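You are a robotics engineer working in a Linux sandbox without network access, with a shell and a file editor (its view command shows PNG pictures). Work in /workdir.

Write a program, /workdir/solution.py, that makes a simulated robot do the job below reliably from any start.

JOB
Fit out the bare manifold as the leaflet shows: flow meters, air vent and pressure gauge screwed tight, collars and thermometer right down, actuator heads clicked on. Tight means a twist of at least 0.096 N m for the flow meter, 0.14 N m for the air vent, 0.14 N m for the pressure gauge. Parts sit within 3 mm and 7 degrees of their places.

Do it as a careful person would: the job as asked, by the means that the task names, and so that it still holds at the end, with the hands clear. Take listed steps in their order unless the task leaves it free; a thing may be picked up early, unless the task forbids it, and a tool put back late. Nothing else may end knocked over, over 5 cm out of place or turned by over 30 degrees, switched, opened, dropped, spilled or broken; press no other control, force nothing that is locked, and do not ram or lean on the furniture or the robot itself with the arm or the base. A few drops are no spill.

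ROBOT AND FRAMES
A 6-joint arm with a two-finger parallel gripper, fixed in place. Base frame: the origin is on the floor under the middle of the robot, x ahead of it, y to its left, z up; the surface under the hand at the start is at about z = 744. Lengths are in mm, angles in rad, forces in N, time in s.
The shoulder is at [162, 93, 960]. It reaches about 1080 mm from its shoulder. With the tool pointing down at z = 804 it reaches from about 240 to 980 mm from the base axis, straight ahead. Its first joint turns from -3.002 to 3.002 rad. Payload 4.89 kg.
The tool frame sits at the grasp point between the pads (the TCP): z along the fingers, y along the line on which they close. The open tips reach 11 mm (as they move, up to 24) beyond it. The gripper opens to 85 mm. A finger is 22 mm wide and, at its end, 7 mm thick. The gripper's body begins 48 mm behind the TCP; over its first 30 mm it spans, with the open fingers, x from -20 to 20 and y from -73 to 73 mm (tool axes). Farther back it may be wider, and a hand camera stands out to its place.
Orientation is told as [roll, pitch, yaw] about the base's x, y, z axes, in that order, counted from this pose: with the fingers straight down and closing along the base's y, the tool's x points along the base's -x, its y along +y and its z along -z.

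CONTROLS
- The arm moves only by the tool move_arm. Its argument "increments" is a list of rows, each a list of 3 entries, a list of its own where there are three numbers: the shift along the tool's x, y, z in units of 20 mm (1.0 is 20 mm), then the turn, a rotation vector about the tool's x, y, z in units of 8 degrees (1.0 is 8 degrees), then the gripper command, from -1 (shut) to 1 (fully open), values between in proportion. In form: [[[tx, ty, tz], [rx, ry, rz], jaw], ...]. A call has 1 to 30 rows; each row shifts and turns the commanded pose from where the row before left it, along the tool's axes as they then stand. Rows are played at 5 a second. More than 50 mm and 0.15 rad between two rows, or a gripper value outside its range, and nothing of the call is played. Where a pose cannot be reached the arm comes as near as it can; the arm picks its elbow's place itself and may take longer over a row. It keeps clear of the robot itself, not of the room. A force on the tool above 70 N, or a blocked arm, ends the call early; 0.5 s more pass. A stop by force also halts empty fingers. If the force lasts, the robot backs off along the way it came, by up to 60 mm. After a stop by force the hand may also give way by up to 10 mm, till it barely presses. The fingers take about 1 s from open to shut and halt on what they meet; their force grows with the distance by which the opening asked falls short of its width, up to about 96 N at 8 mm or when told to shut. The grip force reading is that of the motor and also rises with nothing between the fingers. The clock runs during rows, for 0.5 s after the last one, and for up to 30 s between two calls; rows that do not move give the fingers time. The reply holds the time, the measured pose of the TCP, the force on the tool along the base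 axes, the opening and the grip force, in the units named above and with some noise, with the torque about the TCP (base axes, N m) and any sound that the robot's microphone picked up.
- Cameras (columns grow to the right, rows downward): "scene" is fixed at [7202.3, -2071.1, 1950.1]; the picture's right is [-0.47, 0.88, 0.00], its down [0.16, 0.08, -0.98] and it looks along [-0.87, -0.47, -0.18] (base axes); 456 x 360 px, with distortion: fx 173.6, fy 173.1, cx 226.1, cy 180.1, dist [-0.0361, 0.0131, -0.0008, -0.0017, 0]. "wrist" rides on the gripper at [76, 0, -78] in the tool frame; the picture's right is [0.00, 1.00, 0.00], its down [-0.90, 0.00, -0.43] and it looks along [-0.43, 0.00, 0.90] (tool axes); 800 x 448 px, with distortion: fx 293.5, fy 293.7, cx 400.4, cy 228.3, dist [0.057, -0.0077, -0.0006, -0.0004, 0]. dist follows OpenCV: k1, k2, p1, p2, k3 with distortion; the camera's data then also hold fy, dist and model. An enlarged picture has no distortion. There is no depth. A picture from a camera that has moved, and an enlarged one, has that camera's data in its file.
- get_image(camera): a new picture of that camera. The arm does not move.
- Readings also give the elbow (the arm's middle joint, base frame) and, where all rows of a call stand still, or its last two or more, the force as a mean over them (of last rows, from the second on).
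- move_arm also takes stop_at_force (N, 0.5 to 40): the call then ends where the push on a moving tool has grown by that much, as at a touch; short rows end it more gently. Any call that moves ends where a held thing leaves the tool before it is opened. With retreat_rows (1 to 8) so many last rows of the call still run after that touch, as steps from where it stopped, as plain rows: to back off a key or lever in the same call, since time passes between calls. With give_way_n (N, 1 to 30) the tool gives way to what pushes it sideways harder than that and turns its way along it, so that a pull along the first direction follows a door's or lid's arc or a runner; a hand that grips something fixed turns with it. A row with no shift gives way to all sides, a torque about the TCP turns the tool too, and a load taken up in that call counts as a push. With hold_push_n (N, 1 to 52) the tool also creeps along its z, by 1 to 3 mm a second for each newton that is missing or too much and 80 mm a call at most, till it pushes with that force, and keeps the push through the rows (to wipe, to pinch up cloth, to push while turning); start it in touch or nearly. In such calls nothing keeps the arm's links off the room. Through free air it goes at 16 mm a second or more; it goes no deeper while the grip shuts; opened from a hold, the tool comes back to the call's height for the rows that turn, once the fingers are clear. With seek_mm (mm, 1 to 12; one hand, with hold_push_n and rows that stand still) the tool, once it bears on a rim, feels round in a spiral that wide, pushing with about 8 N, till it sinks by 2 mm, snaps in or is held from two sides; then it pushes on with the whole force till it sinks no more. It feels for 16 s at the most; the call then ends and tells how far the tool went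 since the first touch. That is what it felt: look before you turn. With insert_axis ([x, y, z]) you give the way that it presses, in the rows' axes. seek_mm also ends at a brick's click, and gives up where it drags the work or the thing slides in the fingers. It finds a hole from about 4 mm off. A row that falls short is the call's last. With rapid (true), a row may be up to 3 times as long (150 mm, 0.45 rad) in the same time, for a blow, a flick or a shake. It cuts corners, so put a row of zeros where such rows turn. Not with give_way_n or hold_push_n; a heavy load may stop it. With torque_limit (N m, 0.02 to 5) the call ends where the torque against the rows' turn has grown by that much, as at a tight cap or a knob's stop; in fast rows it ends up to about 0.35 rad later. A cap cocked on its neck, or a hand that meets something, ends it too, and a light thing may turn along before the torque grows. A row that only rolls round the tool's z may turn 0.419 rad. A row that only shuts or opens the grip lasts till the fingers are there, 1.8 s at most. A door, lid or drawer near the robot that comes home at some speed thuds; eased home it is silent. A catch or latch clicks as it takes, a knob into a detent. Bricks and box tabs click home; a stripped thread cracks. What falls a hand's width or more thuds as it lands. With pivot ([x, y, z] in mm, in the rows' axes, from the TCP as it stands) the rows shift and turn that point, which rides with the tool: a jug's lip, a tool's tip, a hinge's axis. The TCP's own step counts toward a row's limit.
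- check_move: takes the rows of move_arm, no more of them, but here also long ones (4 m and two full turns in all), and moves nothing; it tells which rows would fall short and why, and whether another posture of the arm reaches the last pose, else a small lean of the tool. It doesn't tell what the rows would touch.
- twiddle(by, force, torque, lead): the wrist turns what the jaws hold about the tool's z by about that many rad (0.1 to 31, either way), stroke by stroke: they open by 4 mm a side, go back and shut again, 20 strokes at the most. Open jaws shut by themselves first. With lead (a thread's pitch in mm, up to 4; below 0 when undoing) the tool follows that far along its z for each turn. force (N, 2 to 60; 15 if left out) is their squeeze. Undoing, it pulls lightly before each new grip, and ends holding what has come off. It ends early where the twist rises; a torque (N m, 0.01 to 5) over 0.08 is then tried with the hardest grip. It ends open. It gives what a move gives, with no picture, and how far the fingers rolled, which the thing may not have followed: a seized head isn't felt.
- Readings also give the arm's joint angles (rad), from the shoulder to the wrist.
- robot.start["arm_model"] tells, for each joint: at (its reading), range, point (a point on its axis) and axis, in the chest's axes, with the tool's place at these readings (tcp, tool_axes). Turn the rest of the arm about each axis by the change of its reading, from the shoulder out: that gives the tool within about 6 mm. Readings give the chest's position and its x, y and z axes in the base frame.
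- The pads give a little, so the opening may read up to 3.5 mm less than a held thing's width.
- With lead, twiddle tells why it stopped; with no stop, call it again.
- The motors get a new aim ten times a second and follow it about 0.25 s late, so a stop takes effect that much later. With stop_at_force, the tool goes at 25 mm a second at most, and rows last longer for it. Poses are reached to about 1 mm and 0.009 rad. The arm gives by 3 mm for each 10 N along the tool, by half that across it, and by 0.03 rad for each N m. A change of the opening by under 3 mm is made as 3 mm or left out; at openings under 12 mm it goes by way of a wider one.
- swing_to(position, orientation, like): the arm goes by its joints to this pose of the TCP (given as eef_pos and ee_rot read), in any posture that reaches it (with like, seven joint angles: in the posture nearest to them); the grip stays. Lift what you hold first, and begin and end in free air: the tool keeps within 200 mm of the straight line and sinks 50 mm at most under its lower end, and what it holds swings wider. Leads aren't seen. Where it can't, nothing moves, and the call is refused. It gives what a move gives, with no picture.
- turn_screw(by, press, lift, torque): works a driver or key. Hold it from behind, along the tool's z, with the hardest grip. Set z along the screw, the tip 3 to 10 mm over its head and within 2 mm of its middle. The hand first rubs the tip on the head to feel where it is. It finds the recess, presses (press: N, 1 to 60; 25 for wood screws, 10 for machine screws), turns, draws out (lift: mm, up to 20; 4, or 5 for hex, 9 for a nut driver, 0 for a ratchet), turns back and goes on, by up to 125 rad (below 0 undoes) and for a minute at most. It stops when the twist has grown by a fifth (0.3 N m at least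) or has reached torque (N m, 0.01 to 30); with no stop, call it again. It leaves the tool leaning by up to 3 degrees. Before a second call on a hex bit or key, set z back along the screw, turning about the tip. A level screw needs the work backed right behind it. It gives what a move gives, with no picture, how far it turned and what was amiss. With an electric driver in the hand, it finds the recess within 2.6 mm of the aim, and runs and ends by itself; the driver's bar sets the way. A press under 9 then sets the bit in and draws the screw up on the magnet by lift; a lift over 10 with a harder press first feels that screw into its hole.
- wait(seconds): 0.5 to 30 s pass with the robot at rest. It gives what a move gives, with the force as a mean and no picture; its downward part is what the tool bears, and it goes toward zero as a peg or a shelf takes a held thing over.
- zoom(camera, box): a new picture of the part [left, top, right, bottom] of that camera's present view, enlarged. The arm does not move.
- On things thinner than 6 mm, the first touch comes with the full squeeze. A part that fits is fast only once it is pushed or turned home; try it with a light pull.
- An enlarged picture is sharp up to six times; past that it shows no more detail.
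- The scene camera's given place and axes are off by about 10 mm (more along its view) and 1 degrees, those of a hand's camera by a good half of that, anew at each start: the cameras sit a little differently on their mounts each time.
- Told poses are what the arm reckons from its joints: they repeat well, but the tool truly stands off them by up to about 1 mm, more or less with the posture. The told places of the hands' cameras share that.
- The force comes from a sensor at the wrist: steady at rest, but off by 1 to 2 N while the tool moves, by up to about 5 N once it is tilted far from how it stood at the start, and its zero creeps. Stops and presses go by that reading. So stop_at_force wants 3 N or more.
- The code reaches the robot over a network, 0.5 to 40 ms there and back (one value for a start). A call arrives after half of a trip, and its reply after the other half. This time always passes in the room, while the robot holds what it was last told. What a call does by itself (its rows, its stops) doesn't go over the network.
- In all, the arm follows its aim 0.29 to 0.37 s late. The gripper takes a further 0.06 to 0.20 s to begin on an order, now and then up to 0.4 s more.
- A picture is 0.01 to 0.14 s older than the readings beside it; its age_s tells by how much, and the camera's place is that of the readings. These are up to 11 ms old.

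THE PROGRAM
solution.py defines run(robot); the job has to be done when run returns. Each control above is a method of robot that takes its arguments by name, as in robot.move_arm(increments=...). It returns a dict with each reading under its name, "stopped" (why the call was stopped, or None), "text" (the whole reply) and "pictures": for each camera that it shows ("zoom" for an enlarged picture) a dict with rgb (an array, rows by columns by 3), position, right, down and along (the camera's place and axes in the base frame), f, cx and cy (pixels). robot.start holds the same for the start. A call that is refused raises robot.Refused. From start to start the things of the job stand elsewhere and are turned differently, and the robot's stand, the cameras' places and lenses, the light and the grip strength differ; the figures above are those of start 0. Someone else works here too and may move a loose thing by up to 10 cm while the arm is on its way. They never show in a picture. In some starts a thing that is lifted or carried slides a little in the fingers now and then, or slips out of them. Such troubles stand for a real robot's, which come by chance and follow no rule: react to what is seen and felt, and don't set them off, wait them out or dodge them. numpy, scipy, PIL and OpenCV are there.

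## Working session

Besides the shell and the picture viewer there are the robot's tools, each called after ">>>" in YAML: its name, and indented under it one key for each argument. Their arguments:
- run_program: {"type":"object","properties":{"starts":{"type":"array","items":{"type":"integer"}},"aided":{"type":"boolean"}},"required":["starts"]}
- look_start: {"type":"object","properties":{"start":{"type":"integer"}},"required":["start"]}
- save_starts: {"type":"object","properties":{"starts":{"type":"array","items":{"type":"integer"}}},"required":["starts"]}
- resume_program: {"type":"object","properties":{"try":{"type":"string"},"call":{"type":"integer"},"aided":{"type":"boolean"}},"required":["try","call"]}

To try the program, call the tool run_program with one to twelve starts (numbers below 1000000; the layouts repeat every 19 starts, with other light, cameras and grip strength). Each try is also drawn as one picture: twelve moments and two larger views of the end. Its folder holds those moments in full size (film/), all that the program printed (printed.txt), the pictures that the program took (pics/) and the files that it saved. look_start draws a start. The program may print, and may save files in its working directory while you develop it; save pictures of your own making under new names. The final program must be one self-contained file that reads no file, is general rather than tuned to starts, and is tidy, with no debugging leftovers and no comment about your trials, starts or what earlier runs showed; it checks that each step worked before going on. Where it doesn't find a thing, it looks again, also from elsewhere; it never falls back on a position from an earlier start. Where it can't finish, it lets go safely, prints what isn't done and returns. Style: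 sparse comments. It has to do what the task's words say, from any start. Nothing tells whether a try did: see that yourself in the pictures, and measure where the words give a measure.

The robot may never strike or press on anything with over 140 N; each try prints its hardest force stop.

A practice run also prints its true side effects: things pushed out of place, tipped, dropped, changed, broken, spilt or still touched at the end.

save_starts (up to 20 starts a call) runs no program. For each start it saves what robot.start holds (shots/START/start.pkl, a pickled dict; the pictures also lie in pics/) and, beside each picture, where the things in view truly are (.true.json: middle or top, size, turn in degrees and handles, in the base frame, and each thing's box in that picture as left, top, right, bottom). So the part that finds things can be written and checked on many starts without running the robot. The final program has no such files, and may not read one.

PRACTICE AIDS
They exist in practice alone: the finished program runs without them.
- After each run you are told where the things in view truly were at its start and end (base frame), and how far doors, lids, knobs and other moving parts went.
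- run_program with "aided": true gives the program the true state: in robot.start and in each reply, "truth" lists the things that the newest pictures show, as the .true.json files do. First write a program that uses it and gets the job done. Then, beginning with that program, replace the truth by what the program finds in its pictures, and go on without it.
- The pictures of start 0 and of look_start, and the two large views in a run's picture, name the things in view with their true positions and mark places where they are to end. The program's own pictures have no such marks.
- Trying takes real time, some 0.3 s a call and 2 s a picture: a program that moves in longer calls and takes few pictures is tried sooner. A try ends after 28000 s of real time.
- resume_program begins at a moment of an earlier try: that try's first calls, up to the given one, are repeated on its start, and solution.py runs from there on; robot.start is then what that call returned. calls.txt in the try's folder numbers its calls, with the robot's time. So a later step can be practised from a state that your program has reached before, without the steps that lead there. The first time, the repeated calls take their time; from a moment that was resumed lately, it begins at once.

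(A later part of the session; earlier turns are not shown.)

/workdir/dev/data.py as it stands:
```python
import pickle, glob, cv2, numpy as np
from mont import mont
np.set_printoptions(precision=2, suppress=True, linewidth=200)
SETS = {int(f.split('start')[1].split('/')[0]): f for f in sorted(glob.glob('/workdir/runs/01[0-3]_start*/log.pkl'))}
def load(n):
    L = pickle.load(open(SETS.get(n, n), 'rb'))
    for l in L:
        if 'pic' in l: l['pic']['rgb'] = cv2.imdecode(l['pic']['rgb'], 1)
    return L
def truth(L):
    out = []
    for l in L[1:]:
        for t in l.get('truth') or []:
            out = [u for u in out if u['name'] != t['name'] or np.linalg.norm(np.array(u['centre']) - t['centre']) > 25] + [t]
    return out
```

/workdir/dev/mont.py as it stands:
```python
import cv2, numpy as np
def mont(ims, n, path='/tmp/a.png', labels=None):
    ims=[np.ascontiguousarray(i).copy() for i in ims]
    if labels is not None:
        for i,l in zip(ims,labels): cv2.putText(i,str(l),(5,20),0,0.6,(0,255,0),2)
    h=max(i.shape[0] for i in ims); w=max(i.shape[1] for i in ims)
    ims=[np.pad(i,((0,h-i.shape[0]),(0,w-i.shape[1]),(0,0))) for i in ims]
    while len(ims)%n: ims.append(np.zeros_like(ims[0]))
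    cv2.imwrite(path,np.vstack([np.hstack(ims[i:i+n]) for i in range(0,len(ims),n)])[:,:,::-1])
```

```bash
cd /workdir && cat src/f_scene.py src/g_plan.py
```

```text
# ---------------------------------------------------------------- what is on the table

class Scene:
    def __init__(self, mouths):
        self.mouths, self.scale = mouths, mouths[0].scale
        self.axes = turn(bearing(mouths[3].foot - mouths[0].foot) * UP)
        self.origin = mouths[1].foot - self.scale * MOUTHS[1][3] * UP
        self.table = self.origin[2]
        self.board = self.box((-172, -148, -20), (172, 54, 18))
        self.fixtures = [self.board, self.box((-176, -18, 0), (140, 18, 101)),
                         self.box((-176, -114, 0), (140, -78, 75))] + [m.solids[0] for m in mouths]
        self.stand, self.blocks, self.loose, self.fitted = [], {}, [], []

    def at(self, *place):
        return self.origin + self.scale * self.axes @ place

    def box(self, low, high):
        return self.at(*np.add(low, high) / 2), self.axes, self.scale * np.subtract(high, low) / 2, False

    def find_stand(self, points):
        """The leaflet: a sheet full of print that leans back by about 30 degrees on a prop."""
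        height = points[:, 2] - self.table
        points = points[(height > 8) & (height < 320) & (length(points - self.origin) < 550)
                        & (distance(points, self.fixtures) > 15)]
        if len(points) < 20:
            return
        trios = points[np.random.default_rng(0).integers(len(points), size=(3, 3000))]
        normals = unit(np.cross(trios[1] - trios[0], trios[2] - trios[0]))
        within = abs(normals @ points.T - (normals * trios[0]).sum(1)[:, None]) < 3
        within &= (abs(abs(normals[:, 2]) - .5) < .08)[:, None]
        best = within.sum(1).argmax()
        axes = frame(normals[best] * np.sign(normals[best, 2]), UP)
        away = axes[:, 1] * np.sign(trios[0, best] @ axes[:, 1])
        sheet = np.array(sorted(points[within[best]], key=away.dot)).reshape(-1, 3)
        sheet = max(np.split(sheet, 1 + np.flatnonzero(np.diff(sheet @ away) > 50)), key=len)
        if len(sheet) < 15:
            return
        base = sheet[0] + 200 * away - axes[:, 0] * (sheet[0, 2] - self.table) / axes[2, 0]
        level = frame(UP, axes[:, 0])
        self.stand = [(base + 160 * axes[:, 0], axes, np.array([165, 240, 4]), False),
                      (base + 175 * level[:, 0], level, np.array([30, 240, 280]), False)]

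    def seat(self, shape, mouth):
        return Body(shape, self.mouths[mouth].at(-KINDS[shape].sunk), UP, self.scale)

    def solids(self, skip=None):
        parts = [solid for b in self.loose + self.fitted if b is not skip for solid in b.solids]
        return self.fixtures + self.stand + list(self.blocks.values()) + parts

    def ground(self, grid):
        """The points let down onto the table, the board or a block."""
        grid = np.array(grid)
        grid[..., 2] = self.table
        for middle, axes, half, _ in [self.board, *self.blocks.values()]:
            grid[(abs((grid - middle) @ axes) < half)[..., :2].all(-1), 2] = middle[2] + half[2]
        return grid

    def lacking(self, shape):
        return len(KINDS[shape].mouths) - sum(b.shape is shape for b in self.loose + self.fitted)

    def admit(self, guesses):
        """Takes the best guesses that leave each other room, and the blocks that they stand in."""
        for body in sorted(guesses, key=lambda b: -b.score):
            others = self.fixtures + [s for b in self.loose + self.fitted for s in b.solids]
            core = (body.skin + body.middle) / 2
            if body.score > .2 and self.lacking(body.shape) and distance(core, others).min() > 2:
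                self.loose.append(body)
        stored = {shape: [b.foot for b in self.loose if b.shape is shape and b.axis[2] > .98
                          and abs(b.foot[2] - self.table - KINDS[shape].stored * self.scale) < 4]
                  for shape in (METER, GAUGE, VENT)}
        if len(stored[METER]) == 3:
            a, b = max(combinations(stored[METER], 2), key=lambda pair: length(pair[0] - pair[1]))
            self.blocks[METER] = self.block((a + b) / 2, b)
        if stored[GAUGE] and stored[VENT]:
            self.blocks[GAUGE] = self.block(stored[GAUGE][0], stored[VENT][0])

    def block(self, middle, toward):
        return (np.r_[middle[:2], self.table], frame(UP, toward - middle),
                self.scale * np.array([101, 21.5, 29]), False)


# ---------------------------------------------------------------- planning

@lru_cache(maxsize=None)
def holds(shape, scale):
    """Ways to hold a part, as (cost, slant of its axis from the tool's, the part in tool axes)."""
    kind = KINDS[shape]
    low, high, radius = scale * np.array(kind.grip)
    tip = tip_reach(2 * radius)
    found = [(.3 * k, 0, Body(shape, UP * (tip + scale * height), -UP, scale)) for k, height in enumerate(kind.tips)]
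    for slant, side in product((20, 30, 40, 45, 50, 60, 75, 90, 110, 130, 135), (-1, 1)):
        axis = heading(0, (180 - side * slant) * DEG)
        for across, depth in ((0, 15), (0, 10), (0, 6.5), (3.5, 7), (6, 5), (6.5, 4)):
            middle = np.array([across * np.sign(axis[0] * axis[2]), 0, tip - depth])
            line = middle + np.arange(low - high, high - low)[:, None] / 2 * axis
            contact = ((abs(line[:, 0]) < 9) & (line[:, 2] < tip - 2)).sum() / 2
            found.append(((slant / 45) ** 2 + 4 / contact + across / 20, side * slant,
                          Body(shape, middle - axis * (low + high) / 2, axis, scale)))
    return found


def spins(held, target, count=24):
    """Tool poses in reach, all round the target's axis, at which the held part is on the target."""
    base = frame(target.axis, UP if abs(target.axis[2]) < .999 else target.foot)
    for spin in np.linspace(0, 2 * np.pi, count, endpoint=False):
        axes = base @ turn(spin * UP) @ frame(held.axis, UP if held.axis[2] > -.999 else heading(0)).T
        if axes[2, 2] < -np.cos(62 * DEG):
            pose = Pose(target.foot - axes @ held.foot, axes)
            if pose.in_reach:
                yield pose


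def strain(pose):
    return .8 * (pose.tilt / (45 * DEG)) ** 2 + .04 * pose.roll ** 2 + 3 * pose.axes[2, 1] ** 2


def width(body):
    return 2 * KINDS[body.shape].grip[2] * body.scale


def cheapest(options, room):
    """Yields (cost, ...) options in order, with little room counted as a cost and none as a bar."""
    ready = []
    for option in sorted(options, key=lambda o: o[0]) + [(np.inf,)]:
        ready.sort(key=lambda r: -r[0])
        while ready and ready[-1][0] <= option[0]:
            yield ready.pop()[1]
        spare = room(*option[1:]) if len(option) > 1 else -1
        if spare > 0:
            ready.append((option[0] + .08 * max(8 - spare, 0), option[1:]))


class Planner:
    HOVER = 55.

    def __init__(self, arm, scene):
        self.arm, self.scene = arm, scene

    def room(self, poses, gap, held=None, skip=None):
        """The least spare room between the robot, with what it holds, and the things on the table."""
        solids, least = self.scene.solids(skip), np.inf
        middles, sizes = np.array([s[0] for s in solids]), np.array([length(s[2]) for s in solids])
        hand, wanted = hand_points(round(gap))
        if held:
            hand, wanted = np.r_[hand, held.skin], np.r_[wanted, np.zeros(len(held.skin))]
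        for pose in poses:
            if not pose.in_reach:
                return -1
            points, (balls, radii) = pose.place + hand @ pose.axes.T, arm_points(pose)
            least = min(least, 4 * (points[:, 2] - wanted - self.scene.table).min())
            if least > 0:
                near = length(middles - pose.backed(60).place) < sizes + 170
                least = min(least, (distance(points, [solids[0], *compress(solids, near)]) - wanted).min(),
                            (distance(balls, self.scene.fixtures + self.scene.stand) - radii).min())
            if least <= 0:
                break
        return least

    def route(self, goal, held=None, onward=()):
        """Stops on the lowest way to the goal that keeps clear of everything; None if there is none."""
        start, gap = self.arm.aim, width(held) if held else self.arm.opening
        wanted = min(18, self.room([start], gap, held) - 1, self.room([goal], gap, held) - 1)
        front = self.scene.at(0, -130, 0)
        for height, detour in product(self.scene.table + np.array([0, 140, 190, 240, 290, 360]), (False, True)):
            a, b = (p.shifted(UP * max(height - p.place[2], 0)) for p in (start, goal))
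            middle = a.toward(b, .5)
            stops = [a, Pose(np.r_[front[:2], middle.place[2]], middle.axes), b] if detour else [a, b]
            stops = [p for p in stops if min(length(p.place - start.place), length(p.place - goal.place)) > 1] + [goal]
            way = (p for a, b in zip([start] + stops, stops) for p in a.way_to(b, 25, .25))
            if all(self.room([p], gap, held) > max(wanted, 0)
                   or (wanted < 0 and length(p.place[:2] - start.place[:2]) < 1) for p in way):
                if self.arm.can_follow(*stops, *onward):
                    return stops
        return None

    def placings(self, held, target, skip=None):
        """Poses that put the held part on the target, with room to come down and to let go."""
        def room(pose):
            return self.room([pose, pose.backed(30), pose.shifted(25 * UP), pose.shifted(70 * UP)],
                             width(held) + 6, skip=skip)
        return (pose for pose, in cheapest([(strain(p), p) for p in spins(held, target)], room))

    def grasps(self, body, target):
        """(Pose, hold, opening); those from which the part can go straight to the target come first."""
        options, direct = [], {}
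        for cost, slant, held in holds(body.shape, body.scale):
            for pose in spins(held, body):
                if slant not in direct:
                    direct[slant] = slant == 0 or any(self.placings(held, target, body))
                extra = strain(pose) + (0 if direct[slant] else 2)
                options += [(cost + extra + dearer, pose, held, width(body) + spare)
                            for spare, dearer in ((16, 0), (8, .25))]

        def room(pose, held, opening):
            return min(self.room([pose, pose.backed(20), pose.backed(self.HOVER)], opening, skip=body),
                       self.room([pose, pose.shifted(40 * UP)], width(body), skip=body))
        return cheapest(options, room)

    def lay_downs(self, held, spots):
        """(Pose, resting body) for putting the held part on a free spot of the table."""
        options, shape = [], held.shape
        for (rank, spot), lean in product(enumerate(spots), KINDS[shape].lays):
            low = (shape.corners @ [-np.sin(lean * DEG), np.cos(lean * DEG)]).min()
            for yaw in np.arange(-90, 91, 30) * DEG if lean else [0]:
                axis = heading(bearing(-spot) + yaw, lean * DEG)
                foot = np.r_[(spot - axis * shape.height / 2)[:2], self.scene.table - low * held.scale]
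                body = Body(shape, foot, axis, held.scale)
                options += [(strain(p) + lean / 40 + .1 * rank, p, body) for p in spins(held, body)]
        return cheapest(options, lambda pose, _: self.room([pose, pose.backed(40), pose.shifted(40 * UP)],
                                                           width(held) + 12))

    def sweep(self, pose, gap, skip=None):
        """The first pose and the angle of the longest free turn about the tool's own axis."""
        step = 10 * DEG
        poses = [pose.turned(pose.axes[:, 2] * (k * step - pose.roll), pose.place) for k in range(-16, 17)]
        runs = [list(run) for free, run in groupby(poses, lambda p: self.room([p], gap, skip=skip) > 2) if free]
        if not runs or len(max(runs, key=len)) < 4:
            raise Setback('no room to turn the part')
        run = max(runs, key=len)
        return run[0], (len(run) - 1) * step
```

```bash
cd /workdir && cat src/h_job.py src/z_debug.py; cat /tmp/ps.txt | head -30
```

```text
# ---------------------------------------------------------------- the job

class Fitter:
    def __init__(self, robot):
        self.robot, self.arm, self.camera = robot, Arm(robot), Camera()
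        self.scene = self.planner = self.held = None
        self.first_picture, self.first_pose = robot.start['pictures']['wrist'], self.arm.pose
        self.eye = (self.first_picture['position'] - self.first_pose.place) @ self.first_pose.axes
        self.overviews, self.bare_spots = [], []

    # ------------------------------------------------------------ looking

    def view(self, picture):
        pose = self.arm.pose
        corners = np.array([list(product(*box.T)) for box in finger_boxes(self.arm.gap)])
        return View(picture, self.camera, pose.place + corners @ pose.axes.T)

    def look(self):
        self.arm.rest()
        return self.view(self.robot.get_image(camera='wrist')['pictures']['wrist'])

    def zoom(self, point, radius):
        self.arm.rest()
        pose, first = self.arm.pose, View(self.first_picture, self.camera, None)
        point = self.first_pose.place + self.first_pose.axes @ ((point - pose.place) @ pose.axes)
        size = np.array(first.rgb.shape[1::-1])
        half = size * min(radius * first.focal[0] / length(point - first.place) / size[1], .5)
        middle = np.clip(first.project(point), half, size - half)
        box = np.r_[middle - half, middle + half].round().astype(int).tolist()
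        return self.view(self.robot.zoom(camera='wrist', box=box)['pictures']['zoom'])

    def vantage(self, point, away, yaw, tilt):
        """A pose that shows the point clear of the fingers; yaw counts from facing away from the base."""
        axes = pointing(bearing(point - SHOULDER) + yaw * DEG, tilt * DEG)
        return Pose(point - axes @ (away * heading(np.pi, 11 * DEG) + self.eye), axes)

    def go(self, *choices):
        """Goes to the first of these poses that there is a clear way to; tells whether there was one."""
        for goal in choices:
            if self.planner:
                clear = self.planner.room([goal], self.arm.gap, self.held) > 10
                stops = clear and self.planner.route(goal, self.held)
            else:
                stops = goal.in_reach and self.arm.can_follow(goal) and [goal]
            if stops:
                self.arm.move(*stops)
                return True
        return False

    def look_round(self, point, away, angles=((-55, 10), (0, -18), (55, 10))):
        return [self.look() for yaw, tilt in angles
                if self.go(*(self.vantage(point, away + more, yaw, tilt + lean)
                             for more, lean in ((0, 0), (60, 0), (30, 12), (30, -12), (60, 25))))]

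    def sightings(self):
        """Yields rough finds of the manifold, going on to wherever the most brass and wood shows."""
        grid = lattice([300, 0, ROUGH_TABLE_HEIGHT + 40], 700, 20)
        untried = (abs(length(grid[..., :2]) - 570) < 130) & (grid[..., 0] > 150)
        yellow, spot = np.zeros(untried.shape, np.float32), self.arm.pose.place
        while untried.any():
            if self.go(Pose(np.r_[spot[:2], ROUGH_TABLE_HEIGHT + 390], pointing(bearing(spot)))):
                view = self.look()
                mouths, score = find_manifold([view], spot, 500, [ROUGH_TABLE_HEIGHT])
                if score > .25:
                    yield mouths
                pixels = view.project(grid)
                red, green, blue = cv2.split(np.exp(view.tones(pixels)))
                yellow = np.maximum(yellow, (np.minimum(red, green) - blue) * view.shows(pixels))
            untried &= length((grid - spot)[..., :2]) > 170
            spot = grid[untried][(blur(yellow, 3) - length(grid - spot) / 300)[untried].argmax()].astype(float)

    def survey(self):
        """Finds the manifold, calibrates the camera on the way, and lists the loose parts."""
        for mouths in self.sightings():
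            rough = Scene(mouths)
            middle = rough.at(0, -45, 100)
            ends = sorted((rough.at(x, -45, 0) for x in (-310, 330)), key=lambda p: length(p - self.arm.pose.place))
            views, close = self.look_round(ends[0], 440), []
            views += self.look_round(rough.at(0, -45, 0), 460, ((35, 0), (0, 20), (-35, 0)))
            for yaw, tilt in ((-60, 20), (0, -20), (60, 20)):
                if self.go(self.vantage(middle, 310, yaw, tilt), self.vantage(middle, 310, yaw, tilt / 2)):
                    views.append(self.look())
                    close.append(self.zoom(middle, 115))
            views += self.look_round(ends[1], 440, ((55, 10), (0, -18), (-55, 10)))
            self.camera.balance(views)
            points = self.camera.calibrate(views)
            mouths, score = find_manifold(best_views(views, middle, 5), middle, 220,
                                          ROUGH_TABLE_HEIGHT + np.arange(-36, 37, 4))
            if score > .3:
                self.scene = Scene(fit(mouths, close, (2, 1.5, 1), (5, 5, 5, 0, 0, .05, .03)))
                self.scene.find_stand(points)
                self.planner, self.overviews = Planner(self.arm, self.scene), views
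                self.scene.admit([body for shape, end in product(KINDS, ends) for body in
                                  find_parts(shape, views, self.scene, end, 340, not KINDS[shape].twist)])
                self.bare_spots = [b.middle for b in self.scene.loose]
                return
        raise Setback('the manifold is nowhere to be seen')

    def search(self, shape, point, reach=240):
        """Looks afresh at the surroundings of the point, for this part above all."""
        point = np.r_[point[:2], self.scene.table]
        self.arm.grip(OPEN)
        views = self.look_round(point, 370, ((-60, 12), (0, -20), (60, 12), (0, 15)))
        if len(views) < 2:
            return
        self.overviews = views + [v for v in self.overviews if length((v.place - point)[:2]) > 250][:9]
        before = self.scene.loose
        self.scene.loose = [b for b in before if length(b.middle - point) > reach - 50]
        self.scene.admit([body for other in KINDS if self.scene.lacking(other) for body in
                          find_parts(other, views, self.scene, point, reach, other is shape or not KINDS[other].twist)])
        self.scene.admit([b for b in before if b.shape is not shape])

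    def inspect(self, body):
        """The body as two close looks show it, with those looks; None if it is not there."""
        close = [self.zoom(body.middle, 60) for yaw, tilt in ((-35, 12), (35, -2))
                 if self.go(*(self.vantage(body.middle, away, yaw, tilt + lean)
                              for away, lean in ((240, 0), (300, 0), (300, 12), (300, -15), (380, 5))))]
        if not close:
            raise Setback('no place to look at the part from')
        guesses = [body] + rest_guesses(body, close, self.scene)
        views = close + best_views(self.overviews, body.middle, 3)
        best = max((settle(g, views, (4, 3, 2, 1.5, 1), close) for g in guesses), key=lambda b: b.score)
        return (best if best.score > .25 else None), close

    def locate(self, shape):
        """A loose part of this shape, seen from close by."""
        places = [self.scene.at(x, y, 0) for x, y in
                  ((330, -60), (-330, -40), (0, -110), (380, 170), (520, -60), (0, 60), (-380, 170))]
        if shape in (METER, COLLAR):
            places.insert(0, places.pop(1))
        for _ in range(len(places) + 4):
            known = [b for b in self.scene.loose if b.shape is shape]
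            if known:
                old = max(known, key=lambda b: distance(b.skin, self.scene.solids(b)).min())
                body, close = self.inspect(old)
                self.scene.loose.remove(old)
                if body:
                    self.scene.loose.append(body)
                    return body, close
                self.search(shape, old.middle)
                self.scene.loose = [b for b in self.scene.loose
                                    if b.shape is not shape or length(b.middle - old.middle) > 4]
            elif places:
                self.search(shape, places.pop(0))
        raise Setback('the part is nowhere to be seen')

    # ------------------------------------------------------------ handling

    def check_hold(self):
        slack = self.arm.opening > 0 and self.arm.gap < self.arm.opening + 1.2
        if slack or not width(self.held) - 5 < self.arm.gap < 2.2 * self.held.shape.radius * self.held.scale + 1:
            raise Setback('the part is not between the fingers')

    def pick(self, body, close, target):
        """Takes the part up, after a last look from just before it."""
        for pose, held, opening in islice(self.planner.grasps(body, target), 25):
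            stops = self.planner.route(pose.backed(Planner.HOVER), onward=[pose, pose.shifted(40 * UP)])
            if stops:
                break
        else:
            raise Setback('the part cannot be reached')
        self.arm.opening = opening
        self.arm.move(*stops)
        view = self.zoom(body.middle, 50)
        fresh = settle(body, close + [view], (2, 1.5, 1), [view])
        if fresh.score < .2 or length(fresh.middle - body.middle) > 3:
            raise Setback('the part is no longer where it was')
        pose = pose.bringing(held, fresh)
        if self.arm.feel(pose, 7) and length(self.arm.pose.place - pose.place) > 2.5:
            raise Setback('the fingers met something')
        self.arm.grip(width(body) - 4.5 if body.shape is COLLAR else 0)
        self.held = held
        self.scene.loose.remove(body)
        self.check_hold()
        self.arm.move(pose.shifted(40 * UP), stride=10)
        self.check_hold()

    def look_at_held(self):
        """Measures how the part now sits in the fingers; tells whether it has slid."""
        self.check_hold()
        view = self.zoom(self.arm.pose.carries(self.held).middle, 55)
        pose = self.arm.pose
        seen = find_in_hand(pose.carries(self.held), view, pose.axes)
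        if seen.score < .2:
            raise Setback('the part is not seen between the fingers')
        seen = seen.moved(-pose.place).moved(0, pose.axes.T)
        slid = length(seen.foot - self.held.foot) > 1.5 or angle(seen.axis, self.held.axis) > 3 * DEG
        if slid:
            self.held = seen
        return slid

    def let_go(self, spare):
        """Opens the fingers by this much and draws them back."""
        self.arm.grip(self.arm.gap + spare)
        self.held = None
        self.arm.anchor()
        self.arm.move(self.arm.aim.backed(65), stride=14)

    def lay_down(self):
        """Puts the held part on the freest spot among those where the table is known to be."""
        scene = self.scene
        known = np.array(self.bare_spots + [scene.at(x, y, 0) for x in (-172, 172) for y in (-148, 54)])
        grid = lattice(scene.origin + 15 * UP, 600, 10)
        free = np.minimum(distance(grid.reshape(-1, 3), scene.solids()).reshape(grid.shape[:2]), 75)
        inside = -(ConvexHull(known[:, :2]).equations @ np.dstack([grid[..., :2], 1 + 0 * free])[..., None]).max((2, 3))
        merit = np.float32((free + np.minimum(inside, 30) / 2 - abs(length(grid[..., :2]) - 660) / 15 + 50)
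                           * (inside > 0) * (free > 35))
        for pose, body in islice(self.planner.lay_downs(self.held, grid[peaks(merit, 3, 4)].astype(float)), 20):
            stops = self.planner.route(pose.shifted(25 * UP), self.held, [pose])
            if stops:
                self.arm.move(*stops, stride=30)
                self.arm.feel(pose.shifted(-2 * UP), 4, 2)
                self.let_go(12)
                scene.loose.append(body)
                return body
        raise Setback('no free spot to put the part down')

    def bring(self, target, mouth):
        """Carries the held part to just above its place; tells whether it is held fit for that."""
        lift = mouth.foot[2] - target.foot[2] + 14 + (66 * target.scale if target.shape is COLLAR else 0)
        for _ in range(4):
            for pose in islice(self.planner.placings(self.held, target), 8):
                if KINDS[target.shape].twist and pose.tilt < 4 * DEG:
                    pose = self.planner.sweep(pose, width(target) + 12)[0].bringing(self.held, target)
                stops = self.planner.route(pose.shifted(lift * UP), self.held, [pose])
                if stops:
                    break
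            else:
                return False
            self.arm.move(*stops, stride=30)
            if not self.look_at_held():
                break
        return True

    def height_over(self, target):
        return self.arm.pose.carries(self.held).foot[2] - target.foot[2]

    def enter(self, target, mouth):
        """Lowers the held part until it has found its way in."""
        self.arm.tare()
        goal = self.arm.aim.bringing(self.held, target)
        entered = mouth.foot[2] - target.foot[2] - KINDS[target.shape].entry
        if target.shape is COLLAR:
            self.arm.feel(goal.shifted(16 * UP), 5, 4)
        for _ in range(3):
            self.arm.feel(goal.shifted(-1.5 * UP), 5, 1.8)
            if self.height_over(target) < entered:
                return
            self.arm.play([self.arm.aim] * 4, hold_push_n=9, seek_mm=4, insert_axis=(-self.arm.aim.axes[2]).tolist())
            self.check_hold()
            if self.height_over(target) < entered:
                return
            goal = self.arm.aim.shifted(-UP * self.height_over(target))
        raise Setback('the part does not go in')

    def ease(self):
        for _ in range(4):
            if length(self.arm.force) > 7:
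                self.arm.bear_down(2)

    def screw_in(self, target):
        """Turns the part stroke by stroke until it takes well over the twist that it needs."""
        arm, kind = self.arm, KINDS[target.shape]
        straight = holds(target.shape, target.scale)[0][2]
        seated = Pose(target.foot, pointing(bearing(target.foot))).bringing(straight, target)
        start, stroke = self.planner.sweep(seated, width(target) + 12)
        height, turned, stalls = self.height_over(target), 0., 0
        regrip = self.held is not straight or abs(arm.aim.roll - start.roll) > .05
        while turned < 30 and stalls < 3:
            if regrip:
                self.ease()
                arm.grip(width(target) + 12)
                if arm.aim.tilt > 4 * DEG:
                    arm.move(arm.aim.backed(60), start.shifted(80 * UP), stride=15)
                arm.move(start.shifted(height * UP), stride=10)
                arm.grip(0)
                self.held = straight
                self.check_hold()
            regrip, first, idle = True, arm.aim, arm.reading['torque'][2]
            angles = [0]
            while angles[-1] < stroke:
                angles.append(min(angles[-1] + (.4 if turned + angles[-1] < 14 else .1), stroke))
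            stopped = arm.play([first.turned(a * first.axes[:, 2], first.place).backed(-LEAD * a / (2 * np.pi))
                                for a in angles[1:]], torque_limit=2.2 * kind.twist)
            self.check_hold()
            done = arm.pose.roll - first.roll
            turned, height = turned + done, max(height - LEAD * done / (2 * np.pi), 0)
            if stopped:
                if abs(arm.reading['torque'][2] - idle) > 1.5 * kind.twist and height < 2.2:
                    return
                stalls += 1
        raise Setback('the part does not come tight')

    def push_home(self, target):
        """Presses, harder each time, until the part is down or has clicked."""
        self.arm.clicked = False
        for force in (12, 24, 34, 42, 48, 52, 55, 55, 55, 55):
            self.arm.bear_down(force)
            self.check_hold()
            if self.arm.clicked or self.height_over(target) < (-2.5 if target.shape is HEAD else 1.2):
                return

    def press_down(self, target):
        """Presses a part that stands too high home with the fingertips."""
        gap = KINDS[target.shape].shoulder[0] * target.scale
        self.arm.grip(gap)
        self.held = Body(target.shape, UP * (tip_reach(gap) + KINDS[target.shape].shoulder[1] * target.scale),
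                         -UP, target.scale)

    def seen_over(self, target):
        """How far above its seat a look shows the part; None if it is not on its mouth."""
        view = self.zoom(target.middle, 55)
        shifts = np.arange(-3, 22, .5)[:, None] * UP
        body = target.moved(shifts[np.prod(agreement([target], [view], shifts)[:2], 0).argmax()])
        body = fit([body], [view], (1.5, 1), (.25, .25, 4, 0, 0, 0, 0))[0]
        return body.foot[2] - target.foot[2] if np.prod(agreement([body], [view])[:2]) > .2 else None

    def fit_part(self, shape, index):
        target, mouth = self.scene.seat(shape, index), self.scene.mouths[index]
        for _ in range(4):
            self.pick(*self.locate(shape), target)
            if self.bring(target, mouth):
                break
            self.lay_down()
        else:
            raise Setback('the part cannot be turned upright')
        self.enter(target, mouth)
        if KINDS[shape].twist:
            self.screw_in(target)
        else:
            self.push_home(target)
        self.ease()
        self.let_go(7)
        over = self.seen_over(target)
        self.scene.fitted.append(target)

    def work(self):
        self.survey()
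        for shape, kind in KINDS.items():
            for index in kind.mouths:
                self.fit_part(shape, index)


def run(robot):
    Fitter(robot).work()


# ================= development logging
import pickle, time, traceback
np.set_printoptions(precision=1, suppress=True, linewidth=220)
cv2.setNumThreads(1)
_LOG = open('log.txt', 'w'); _PICS = []; _S = dict(n=0, truth=[], f=None)
def say(*a):
    f = _S['f']
    print('%4d %6.1f' % (_S['n'], f.arm.reading['clock'] if f else 0), *a, file=_LOG, flush=True)
def _d(x):
    if isinstance(x, Body):
        s = '<%s %s lean %.0f az %.0f s%.2f' % (KINDS[x.shape].name.split()[-1] if x.shape in KINDS else 'mouth', x.middle, angle(x.axis, UP) / DEG, bearing(x.axis) / DEG, x.score)
        T = [t for t in _S['truth'] if x.shape in KINDS and t['name'].endswith(KINDS[x.shape].name)]
        if T and x.score:
            t = min(T, key=lambda t: length(t['centre'] - x.middle)); s += ' err %s tilt %s' % (x.middle - t['centre'], t['tilt'])
        return s + '>'
    if isinstance(x, Shape): return KINDS[x].name
    if isinstance(x, Pose): return '(%s tilt %.0f roll %.0f)' % (x.place, x.tilt / DEG, x.roll / DEG)
    if isinstance(x, View): return 'V%d' % x.no
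    if isinstance(x, (list, tuple)): return '[' + ' '.join(_d(y) for y in x) + ']'
    if isinstance(x, float): return '%.2f' % x
    return str(x).replace('\n', '')
def _wrap(owner, name, args=True):
    fn = getattr(owner, name) if owner else globals()[name]
    def w(*a, **k):
        t = time.process_time(); sh = _d(a[1:] if owner else a[:1]) if args else ''
        if owner is Fitter: say('>', name, sh)
        try: r = fn(*a, **k)
        except Setback as e: say('!!', name, e); raise
        if r is not None: say('<', name, _d(r), 'cpu %.1f' % (time.process_time() - t))
        return r
    setattr(owner, name, w) if owner else globals().__setitem__(name, w)
for _n in 'survey search inspect pick look_at_held lay_down bring enter screw_in push_home press_down seen_over fit_part recover'.split():
    if hasattr(Fitter, _n): _wrap(Fitter, _n, _n in ('search', 'inspect', 'fit_part'))
_wrap(None, 'find_in_hand', False)
_admit = Scene.admit
def admit(self, g):
    _admit(self, g)
    for b in self.loose: say('   ', _d(b))
Scene.admit = admit
_view = Fitter.view
def view(self, pic):
    v = _view(self, pic); v.no = len(_PICS); q = dict(pic); q['rgb'] = cv2.imencode('.png', pic['rgb'])[1]
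    h = self.held
    _PICS.append(dict(name='', pic=q, p=self.arm.pose.place, R=self.arm.pose.axes, gap=self.arm.gap, truth=_S['last'], call=_S['n'], held=h and (KINDS[h.shape].name, h.foot, h.axis)))
    say('  pic', v.no)
    return v
Fitter.view = view
class _Robot:
    def __init__(s, r): s.r = r; s.start = r.start; s.Refused = r.Refused
    def __getattr__(s, name):
        def call(**k):
            r = getattr(s.r, name)(**k); _S['n'] += 1
            if name in ('zoom', 'get_image'):
                _S['last'] = r.get('truth')
                for t in r.get('truth') or []:
                    _S['truth'] = [u for u in _S['truth'] if u['name'] != t['name'] or length(np.array(u['centre']) - t['centre']) > 25] + [t]
            if name == 'move_arm':
                extra = [l[:70] for l in r['text'].split('\n') if not l.startswith(('clock', 'eef_pos', 'ee_rot', 'contact_force:', 'torque', 'finger_gap', 'grasp_force', 'joint', 'elbow', 'chest', 'mean'))]
                say('      mv', len(k['increments']), *['%s=%.2g' % (a[:6], b) for a, b in k.items() if np.isscalar(b)], r['eef_pos'], 'q6 %.2f' % r['joint angles'][-1], 'F', np.array(r['contact_force']) - _S['f'].arm.force_zero, 'Tz', r['torque'][2], 'gap', r['finger_gap'], round(r['grasp_force']), *extra)
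            if name == 'check_move' and r.get('would fall short'): say('      short', str(r['would fall short'])[:150])
            return r
        return call
_init = Fitter.__init__
def init(self, robot):
    _init(self, robot); _S['f'] = self
Fitter.__init__ = init
_run = run
def run(robot):
    try: _run(_Robot(robot))
    except Exception: say(traceback.format_exc()); print(traceback.format_exc()[-300:])
    f = _S['f']; sc = f.scene
    pickle.dump(_PICS, open('log.pkl', 'wb'))
    if sc: pickle.dump(dict(cam=f.camera.__dict__, o=sc.origin, A=sc.axes, s=sc.scale, stand=sc.stand), open('cal.pkl', 'wb'))
    import resource
    print('fitted', len(sc.fitted) if sc else None, 'cpu', round(time.process_time()), 'MB', resource.getrusage(0).ru_maxrss // 1024)
USER       PID %CPU %MEM    VSZ   RSS TTY      STAT START   TIME COMMAND
root         1  0.3  0.3  66824 14848 ?        S<Ll 02:26   0:14 /process_api --firecracker-init --addr 0.0.0.0:2024 --max-ws-buffer-size 32768 --block-local-co
```

```bash
cd /workdir && sed -i 's/01\[0-3\]/01[0-2]/' dev/data.py; wc runs/013_start21/log.txt; cut -c1-190 runs/013_start21/log.txt | sed -n 1,150p
```

```text
  632  9262 47763 runs/013_start21/log.txt
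   0    0.0 > survey 
   2    0.0       mv 2 [563.3, -2.4, 1134.4] q6 -0.27 F [ 0.3  0.  -0.2] Tz -0.02 gap 85.1 0
   4    2.2   pic 0
   6    2.2       mv 11 [755.6, -130.0, 1092.6] q6 0.89 F [-0.5  0.   0.7] Tz 0.01 gap 85.1 0
   7    5.7       mv 2 [757.2, -128.7, 1094.5] q6 0.89 F [ 0.  -0.2 -0.1] Tz 0.0 gap 85.1 0
   9    7.8   pic 1
  11    7.8       mv 9 [805.2, -199.4, 1128.6] q6 -0.17 F [ 0.1  0.6 -0.1] Tz 0.01 gap 85.1 0
  13   11.4   pic 2
  15   11.4       mv 9 [726.4, -235.1, 1093.2] q6 -1.28 F [1.  0.5 0.1] Tz 0.02 gap 85.1 0
  17   15.0   pic 3
  19   15.0       mv 8 [570.4, -414.8, 1119.5] q6 -0.82 F [0.6 0.4 0. ] Tz -0.01 gap 85.1 0
  21   18.4   pic 4
  23   18.4       mv 7 [474.4, -330.3, 1093.0] q6 -0.29 F [-0.2 -0.8  0.2] Tz 0.05 gap 85.1 0
  25   21.6   pic 5
  27   21.6       mv 7 [578.2, -406.8, 1119.1] q6 0.41 F [0.  0.4 0.2] Tz -0.01 gap 85.1 0
  29   24.8   pic 6
  31   24.8       mv 6 [589.8, -358.7, 1062.0] q6 1.00 F [-0.7 -0.4  0.8] Tz 0.03 gap 85.1 0
  33   27.8   pic 7
  35   28.8   pic 8
  37   28.8       mv 12 [625.6, -451.6, 1061.5] q6 -0.17 F [0.3 0.8 0.1] Tz 0.01 gap 85.1 0
  39   33.0   pic 9
  41   34.1   pic 10
  43   34.1       mv 12 [524.4, -437.2, 1061.4] q6 -1.47 F [ 0.1  0.1 -0.1] Tz 0.02 gap 85.1 0
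  45   38.2   pic 11
  47   39.3   pic 12
  49   39.3       mv 9 [303.5, -643.6, 1092.9] q6 -1.29 F [-0.2  0.3  0.2] Tz 0.01 gap 85.1 0
  51   42.9   pic 13
  53   42.9       mv 9 [382.0, -680.1, 1128.5] q6 -0.17 F [-0.2  0.6 -0.2] Tz 0.0 gap 85.1 0
  55   46.5   pic 14
  57   46.5       mv 9 [403.5, -597.2, 1093.6] q6 0.89 F [-0.2 -0.3  0.4] Tz 0.01 gap 85.1 0
  59   50.1   pic 15
  59   50.1     <collar [ 758.8 -128.2  741.7] lean 0 az -145 s0.83 err [-0.2 -0.2  0.7] tilt 0>
  59   50.1     <collar [ 896.  -206.5  741.6] lean 0 az 161 s0.80 err [ 0.  -0.5  0.6] tilt 0>
  59   50.1     <collar [715.2 -99.8 741.6] lean 0 az -86 s0.79 err [0.2 0.2 0.6] tilt 0>
  59   50.1     <gauge [ 379.  -549.3  773.3] lean 0 az 51 s0.71 err [-0.  -0.3 -0.7] tilt 0>
  59   50.1     <thermometer [ 265.3 -579.   752.5] lean 0 az -83 s0.69 err [ 0.3 -0.  -0.5] tilt 0>
  59   50.1     <head [ 513.4 -848.5  754.3] lean 91 az 115 s0.59 err [ 0.4 -0.5  0.3] tilt 90>
  59   50.1     <head [ 270.8 -663.6  760.6] lean 0 az 130 s0.55 err [-0.2  0.4 -0.4] tilt 0>
  59   50.1     <meter [ 690.7 -213.2  789. ] lean 0 az -91 s0.54 err [-0.3 -0.2  0. ] tilt 0>
  59   50.1     <meter [ 657.9 -155.3  788.9] lean 0 az -143 s0.52 err [-0.1  0.7 -0.1] tilt 0>
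  59   50.1     <meter [ 723.8 -270.8  789.1] lean 0 az 178 s0.52 err [-0.2  0.2  0.1] tilt 0>
  59   50.1     <head [ 369.4 -685.2  754.8] lean 88 az 24 s0.52 err [ 0.4 -0.2  0.8] tilt 90>
  59   50.1     <vent [ 412.7 -613.3  787.8] lean 0 az 119 s0.49 err [-0.3 -0.3 -0.2] tilt 0>
  59   50.1 > fit_part [flow meter 0]
  59   50.1 > inspect [<meter [ 723.8 -270.8  789.1] lean 0 az 178 s0.52 err [-0.2  0.2  0.1] tilt 0>]
  61   50.1       mv 14 [724.1, -269.1, 946.9] q6 0.45 F [-0.2 -0.8  0.4] Tz 0.02 gap 85.1 0
  63   76.8   pic 16
  65   76.8       mv 11 [760.0, -261.7, 942.6] q6 -0.76 F [-0.2  0.   0.1] Tz 0.01 gap 85.1 0
  67   80.8   pic 17
  67   80.8 < inspect [<meter [ 723.8 -271.1  789.1] lean 0 az 172 s0.61 err [-0.2 -0.1  0.1] tilt 0> [V16 V17]] cpu 0.3
  67   80.8 > pick 
  69   80.8       mv 8 [724.0, -271.1, 855.7] q6 0.04 F [ 0.5 -0.2  0.7] Tz 0.01 gap 36.0 0
  71   84.9   pic 18
  72   84.9       mv 15 stop_a=7 [724.2, -271.3, 801.4] q6 0.04 F [ 0.1 -0.1  0.4] Tz 0.01 gap 36.0 0
  73   88.7       mv 1 [724.2, -271.3, 801.4] q6 0.04 F [0.1 0.1 0.7] Tz 0.01 gap 20.5 30
  74   90.0       mv 6 [723.9, -271.2, 841.3] q6 0.04 F [ 0.3 -0.2 -0.2] Tz -0.01 gap 20.5 30
  74   91.9 > bring 
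  76   91.9       mv 28 [660.7, -430.1, 907.1] q6 -2.79 F [0.3 0.2 0.1] Tz 0.02 gap 20.5 30
  76   98.3 > look_at_held 
  78   99.3   pic 19
  78   99.3 < find_in_hand <meter [ 660.6 -430.3  894.9] lean 1 az -66 s0.40 err [-0.4 -0.3 -0.1] tilt 0> cpu 0.1
  78   99.3 < look_at_held False cpu 0.2
  78   99.3 < bring True cpu 0.2
  78   99.3 > enter 
  79   99.3       mv 16 stop_a=5 [660.4, -430.0, 888.7] q6 -2.79 F [-0.4 -0.2  0.7] Tz 0.02 gap 20.5 30 stopped in row 13: the force on the tool changed by as much as was ask
  79  102.5 > screw_in 
  80  102.5       mv 1 [660.4, -430.0, 888.7] q6 -2.79 F [-0.1 -0.1  0.4] Tz 0.01 gap 32.0 0
  81  103.7       mv 2 [660.4, -430.0, 888.7] q6 -2.79 F [-0.1 -0.3  0.5] Tz 0.01 gap 32.0 0
  82  104.8       mv 1 [660.3, -429.5, 888.8] q6 -2.79 F [-3.4  1.1  0.7] Tz 0.01 gap 20.5 30
  83  106.3       mv 14 torque=0.21 [659.6, -429.5, 887.2] q6 2.79 F [-4.1 -0.2  0.9] Tz 0.03 gap 20.5 30
  84  109.8       mv 1 [661.2, -429.3, 887.2] q6 2.80 F [-0.4 -0.3  0.2] Tz 0.02 gap 32.0 0
  85  111.0       mv 30 [661.3, -429.2, 887.2] q6 -1.10 F [-0.1 -0.3 -0.1] Tz 0.01 gap 32.0 0
  86  117.7       mv 14 [661.3, -429.3, 887.1] q6 -2.79 F [-0.2 -0.3  0.2] Tz 0.01 gap 32.0 0
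  87  121.2       mv 1 [660.5, -429.7, 887.2] q6 -2.79 F [-2.9 -1.1  0.3] Tz -0.02 gap 20.5 30
  88  122.7       mv 14 torque=0.21 [660.1, -430.0, 885.8] q6 2.79 F [-4.7 -0.6  0. ] Tz 0.03 gap 20.5 29
  89  126.2       mv 1 [660.1, -430.0, 885.8] q6 2.79 F [-0.3 -0.1 -0.2] Tz 0.02 gap 32.0 0
  90  127.8       mv 30 [661.2, -429.3, 885.9] q6 -1.10 F [ 0.  -0.2 -0.1] Tz 0.02 gap 32.0 0
  91  134.5       mv 14 [661.2, -429.3, 885.8] q6 -2.79 F [-0.2 -0.4  0. ] Tz 0.01 gap 32.0 0
  92  138.0       mv 1 [660.5, -429.6, 885.7] q6 -2.79 F [-3.1 -1.1  0.4] Tz 0.02 gap 20.1 30
  93  139.4       mv 30 torque=0.21 [660.1, -429.7, 884.5] q6 2.61 F [-1.7 -2.4  0.2] Tz 0.03 gap 20.1 30
  94  146.1       mv 2 torque=0.21 [660.2, -429.6, 884.4] q6 2.80 F [-1.2 -2.9  0.1] Tz 0.03 gap 20.1 30
  95  147.2       mv 1 [661.0, -428.8, 885.4] q6 2.80 F [-0.1 -0.1 -0.2] Tz 0.01 gap 32.0 0
  96  148.5       mv 30 [660.7, -429.7, 884.7] q6 -1.10 F [-0.4 -0.2 -0.1] Tz 0.02 gap 32.0 0
  97  155.2       mv 14 [660.7, -429.7, 884.6] q6 -2.79 F [-0.5  0.   0.1] Tz 0.01 gap 32.0 0
  98  158.8       mv 1 [660.3, -429.9, 884.7] q6 -2.79 F [-2.2 -0.9  0.4] Tz 0.01 gap 20.5 30
  99  160.1       mv 30 torque=0.21 [660.7, -430.4, 883.8] q6 0.21 F [-2.5 -2.9 -0.1] Tz 0.04 gap 20.5 30
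 100  166.8       mv 26 torque=0.21 [661.1, -429.7, 883.7] q6 1.79 F [-0.2  0.2 -0.2] Tz -0.15 gap 20.1 30 stopped in row 17: the torque grew by the amount asked; the commanded 
 101  171.2       mv 1 [661.1, -429.7, 883.7] q6 1.78 F [-0.5 -0.3 -0.2] Tz 0.02 gap 27.1 0
 102  172.5       mv 6 [661.1, -429.7, 948.6] q6 1.78 F [-0.4 -0.3 -0.3] Tz 0.01 gap 27.1 0
 102  174.4 > seen_over 
 104  175.4   pic 20
 104  175.4 < seen_over 0.95 cpu 0.0
 104  175.4 > fit_part [flow meter 1]
 104  175.4 > inspect [<meter [ 690.7 -213.2  789. ] lean 0 az -91 s0.54 err [-0.3 -0.2  0. ] tilt 0>]
 106  175.4       mv 16 [691.7, -212.2, 947.7] q6 0.44 F [-0.9 -0.9  0. ] Tz 0.04 gap 27.1 0
 108  180.4   pic 21
 110  180.4       mv 11 [726.3, -201.6, 942.7] q6 -0.76 F [-0.4 -0.3  0. ] Tz 0.02 gap 27.1 0
 112  184.4   pic 22
 112  184.4 < inspect [<meter [ 691.  -213.2  788.7] lean 0 az 142 s0.57 err [-0.  -0.2 -0.3] tilt 0> [V21 V22]] cpu 0.2
 112  184.4 > pick 
 114  184.4       mv 14 [691.1, -213.5, 855.2] q6 0.82 F [-0.4 -0.1  0.3] Tz 0.03 gap 36.0 0
 116  189.6   pic 23
 117  189.6       mv 15 stop_a=7 [690.7, -213.0, 800.9] q6 0.82 F [-0.2 -0.1  0.3] Tz 0.02 gap 36.0 0
 118  193.3       mv 1 [690.7, -213.0, 800.9] q6 0.82 F [-0.1 -0.1  0.4] Tz 0.03 gap 20.5 30
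 119  194.9       mv 6 [691.0, -213.3, 841.0] q6 0.82 F [-0.6 -0.1 -0.7] Tz 0.02 gap 20.5 30
 119  196.8 > bring 
 121  196.8       mv 30 [618.3, -463.4, 923.6] q6 -2.50 F [-0.5  0.   0.1] Tz 0.02 gap 20.5 30
 122  203.6       mv 4 [625.3, -470.2, 906.5] q6 -2.61 F [ 0.1 -0.3  0.1] Tz 0.03 gap 20.5 29
 122  205.1 > look_at_held 
 124  206.1   pic 24
 124  206.1 < find_in_hand <meter [ 625.4 -469.8  894.7] lean 1 az -65 s0.43 err [ 0.4  0.2 -0.3] tilt 0> cpu 0.1
 124  206.1 < look_at_held False cpu 0.1
 124  206.1 < bring True cpu 0.2
 124  206.1 > enter 
 125  206.1       mv 16 stop_a=5 [625.1, -470.5, 888.6] q6 -2.61 F [-0.4 -0.5  0.5] Tz 0.03 gap 20.5 30 stopped in row 13: the force on the tool changed by as much as was ask
 125  209.3 > screw_in 
 126  209.3       mv 1 [625.1, -470.5, 888.6] q6 -2.61 F [ 0.1 -0.2  0. ] Tz 0.04 gap 32.0 0
 127  210.5       mv 2 [625.7, -469.8, 888.4] q6 -2.62 F [-0.1 -0.4 -0.2] Tz 0.04 gap 32.0 0
 128  211.6       mv 1 [624.9, -469.8, 888.6] q6 -2.62 F [-3.  -0.4  0. ] Tz 0.03 gap 20.5 30
 129  213.1       mv 5 torque=0.21 [625.5, -470.3, 888.2] q6 -0.87 F [ 2.9 -2.5 -0.2] Tz 0.05 gap 20.5 30
 130  214.8       mv 1 [625.6, -470.3, 888.3] q6 -0.87 F [-0.3  0.2 -0.2] Tz 0.02 gap 32.0 0
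 131  216.6       mv 15 [625.3, -470.0, 888.3] q6 -2.62 F [-0.3 -0.3 -0.7] Tz 0.02 gap 32.0 0
 132  220.3       mv 1 [624.9, -470.2, 888.2] q6 -2.62 F [-2.4 -0.5 -0.2] Tz 0.02 gap 20.5 30
 133  221.6       mv 5 torque=0.21 [625.0, -470.4, 887.8] q6 -0.87 F [-0.5 -0.3 -0.4] Tz 0.04 gap 20.5 30
 134  223.3       mv 1 [625.7, -469.4, 887.9] q6 -0.87 F [-0.5 -0.3 -0.3] Tz 0.02 gap 32.0 0
 135  224.6       mv 15 [625.4, -470.2, 887.3] q6 -2.62 F [-0.2 -0.1 -0.4] Tz 0.02 gap 32.0 0
 136  228.4       mv 1 [624.9, -470.1, 887.7] q6 -2.62 F [-3.1  0.  -0.2] Tz 0.01 gap 20.5 30
 137  229.7       mv 5 torque=0.21 [625.3, -470.2, 887.3] q6 -0.87 F [-0.3  0.6 -0.1] Tz 0.04 gap 20.5 30
 138  231.4       mv 1 [625.3, -470.3, 887.3] q6 -0.87 F [-0.3 -0.1 -0.3] Tz 0.02 gap 32.0 0
 139  232.7       mv 15 [625.7, -470.0, 887.3] q6 -2.62 F [ 0.1 -0.2  0.1] Tz 0.02 gap 32.0 0
 140  236.4       mv 1 [625.2, -470.1, 887.4] q6 -2.62 F [-2.7 -0.4  0.1] Tz 0.03 gap 20.5 30
 141  237.8       mv 5 torque=0.21 [625.3, -470.3, 887.0] q6 -0.88 F [ 0.  -0.2 -0.3] Tz 0.02 gap 20.5 30
 142  239.5       mv 1 [625.4, -470.3, 887.0] q6 -0.88 F [-0.1  0.2 -0.2] Tz 0.01 gap 32.0 0
 143  240.6       mv 15 [625.5, -470.3, 887.1] q6 -2.62 F [-0.3  0.1 -0.4] Tz 0.02 gap 32.0 0
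 144  244.3       mv 1 [625.2, -470.3, 887.2] q6 -2.62 F [-1.6 -0.1 -0.2] Tz 0.01 gap 20.5 30
 145  245.6       mv 5 torque=0.21 [625.0, -470.4, 886.6] q6 -0.88 F [-2.5 -2.7 -0.4] Tz 0.03 gap 20.5 30
 146  247.3       mv 1 [625.7, -469.7, 886.9] q6 -0.87 F [-0.2  0.  -0.2] Tz 0.01 gap 32.0 0
 147  248.7       mv 15 [625.3, -470.2, 886.5] q6 -2.62 F [-0.3 -0.3 -0.5] Tz 0.02 gap 32.0 0
 148  252.4       mv 1 [625.2, -470.2, 886.5] q6 -2.62 F [-1.3 -0.1 -0.1] Tz 0.02 gap 20.1 30
 149  253.9       mv 5 torque=0.21 [625.2, -470.4, 886.1] q6 -0.87 F [-1.8 -2.6 -0.3] Tz 0.04 gap 20.1 30
 150  255.6       mv 1 [625.6, -469.9, 886.1] q6 -0.87 F [-0.3  0.   0.1] Tz 0.02 gap 32.0 0
 151  256.7       mv 15 [625.8, -469.8, 886.3] q6 -2.62 F [-0.3  0.  -0.2] Tz 0.02 gap 32.0 0
 152  260.5       mv 1 [625.1, -469.9, 886.4] q6 -2.62 F [-2.9 -0.1  0. ] Tz 0.01 gap 20.5 30
 153  261.8       mv 5 torque=0.21 [625.5, -470.4, 886.0] q6 -0.87 F [ 0.2 -0.6  0.4] Tz 0.04 gap 20.5 30
 154  263.5       mv 1 [625.5, -470.4, 886.0] q6 -0.87 F [-0.3  0.2  0.2] Tz 0.02 gap 32.0 0
 155  264.8       mv 15 [625.2, -469.9, 885.5] q6 -2.61 F [ 0.1  0.  -0.3] Tz 0.02 gap 32.0 0
 156  268.5       mv 1 [625.1, -469.9, 885.6] q6 -2.61 F [-0.3  0.1 -0.1] Tz 0.0 gap 20.5 30
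 157  269.8       mv 5 torque=0.21 [625.5, -470.3, 885.2] q6 -0.87 F [-0.4 -0.4  0.2] Tz 0.05 gap 20.5 30
 158  271.6       mv 1 [625.5, -470.3, 885.2] q6 -0.87 F [-0.1  0.1  0.1] Tz 0.02 gap 32.0 0
 159  272.9       mv 15 [625.0, -469.9, 885.6] q6 -2.62 F [ 0.1 -0.1 -0.4] Tz 0.02 gap 32.0 0
```

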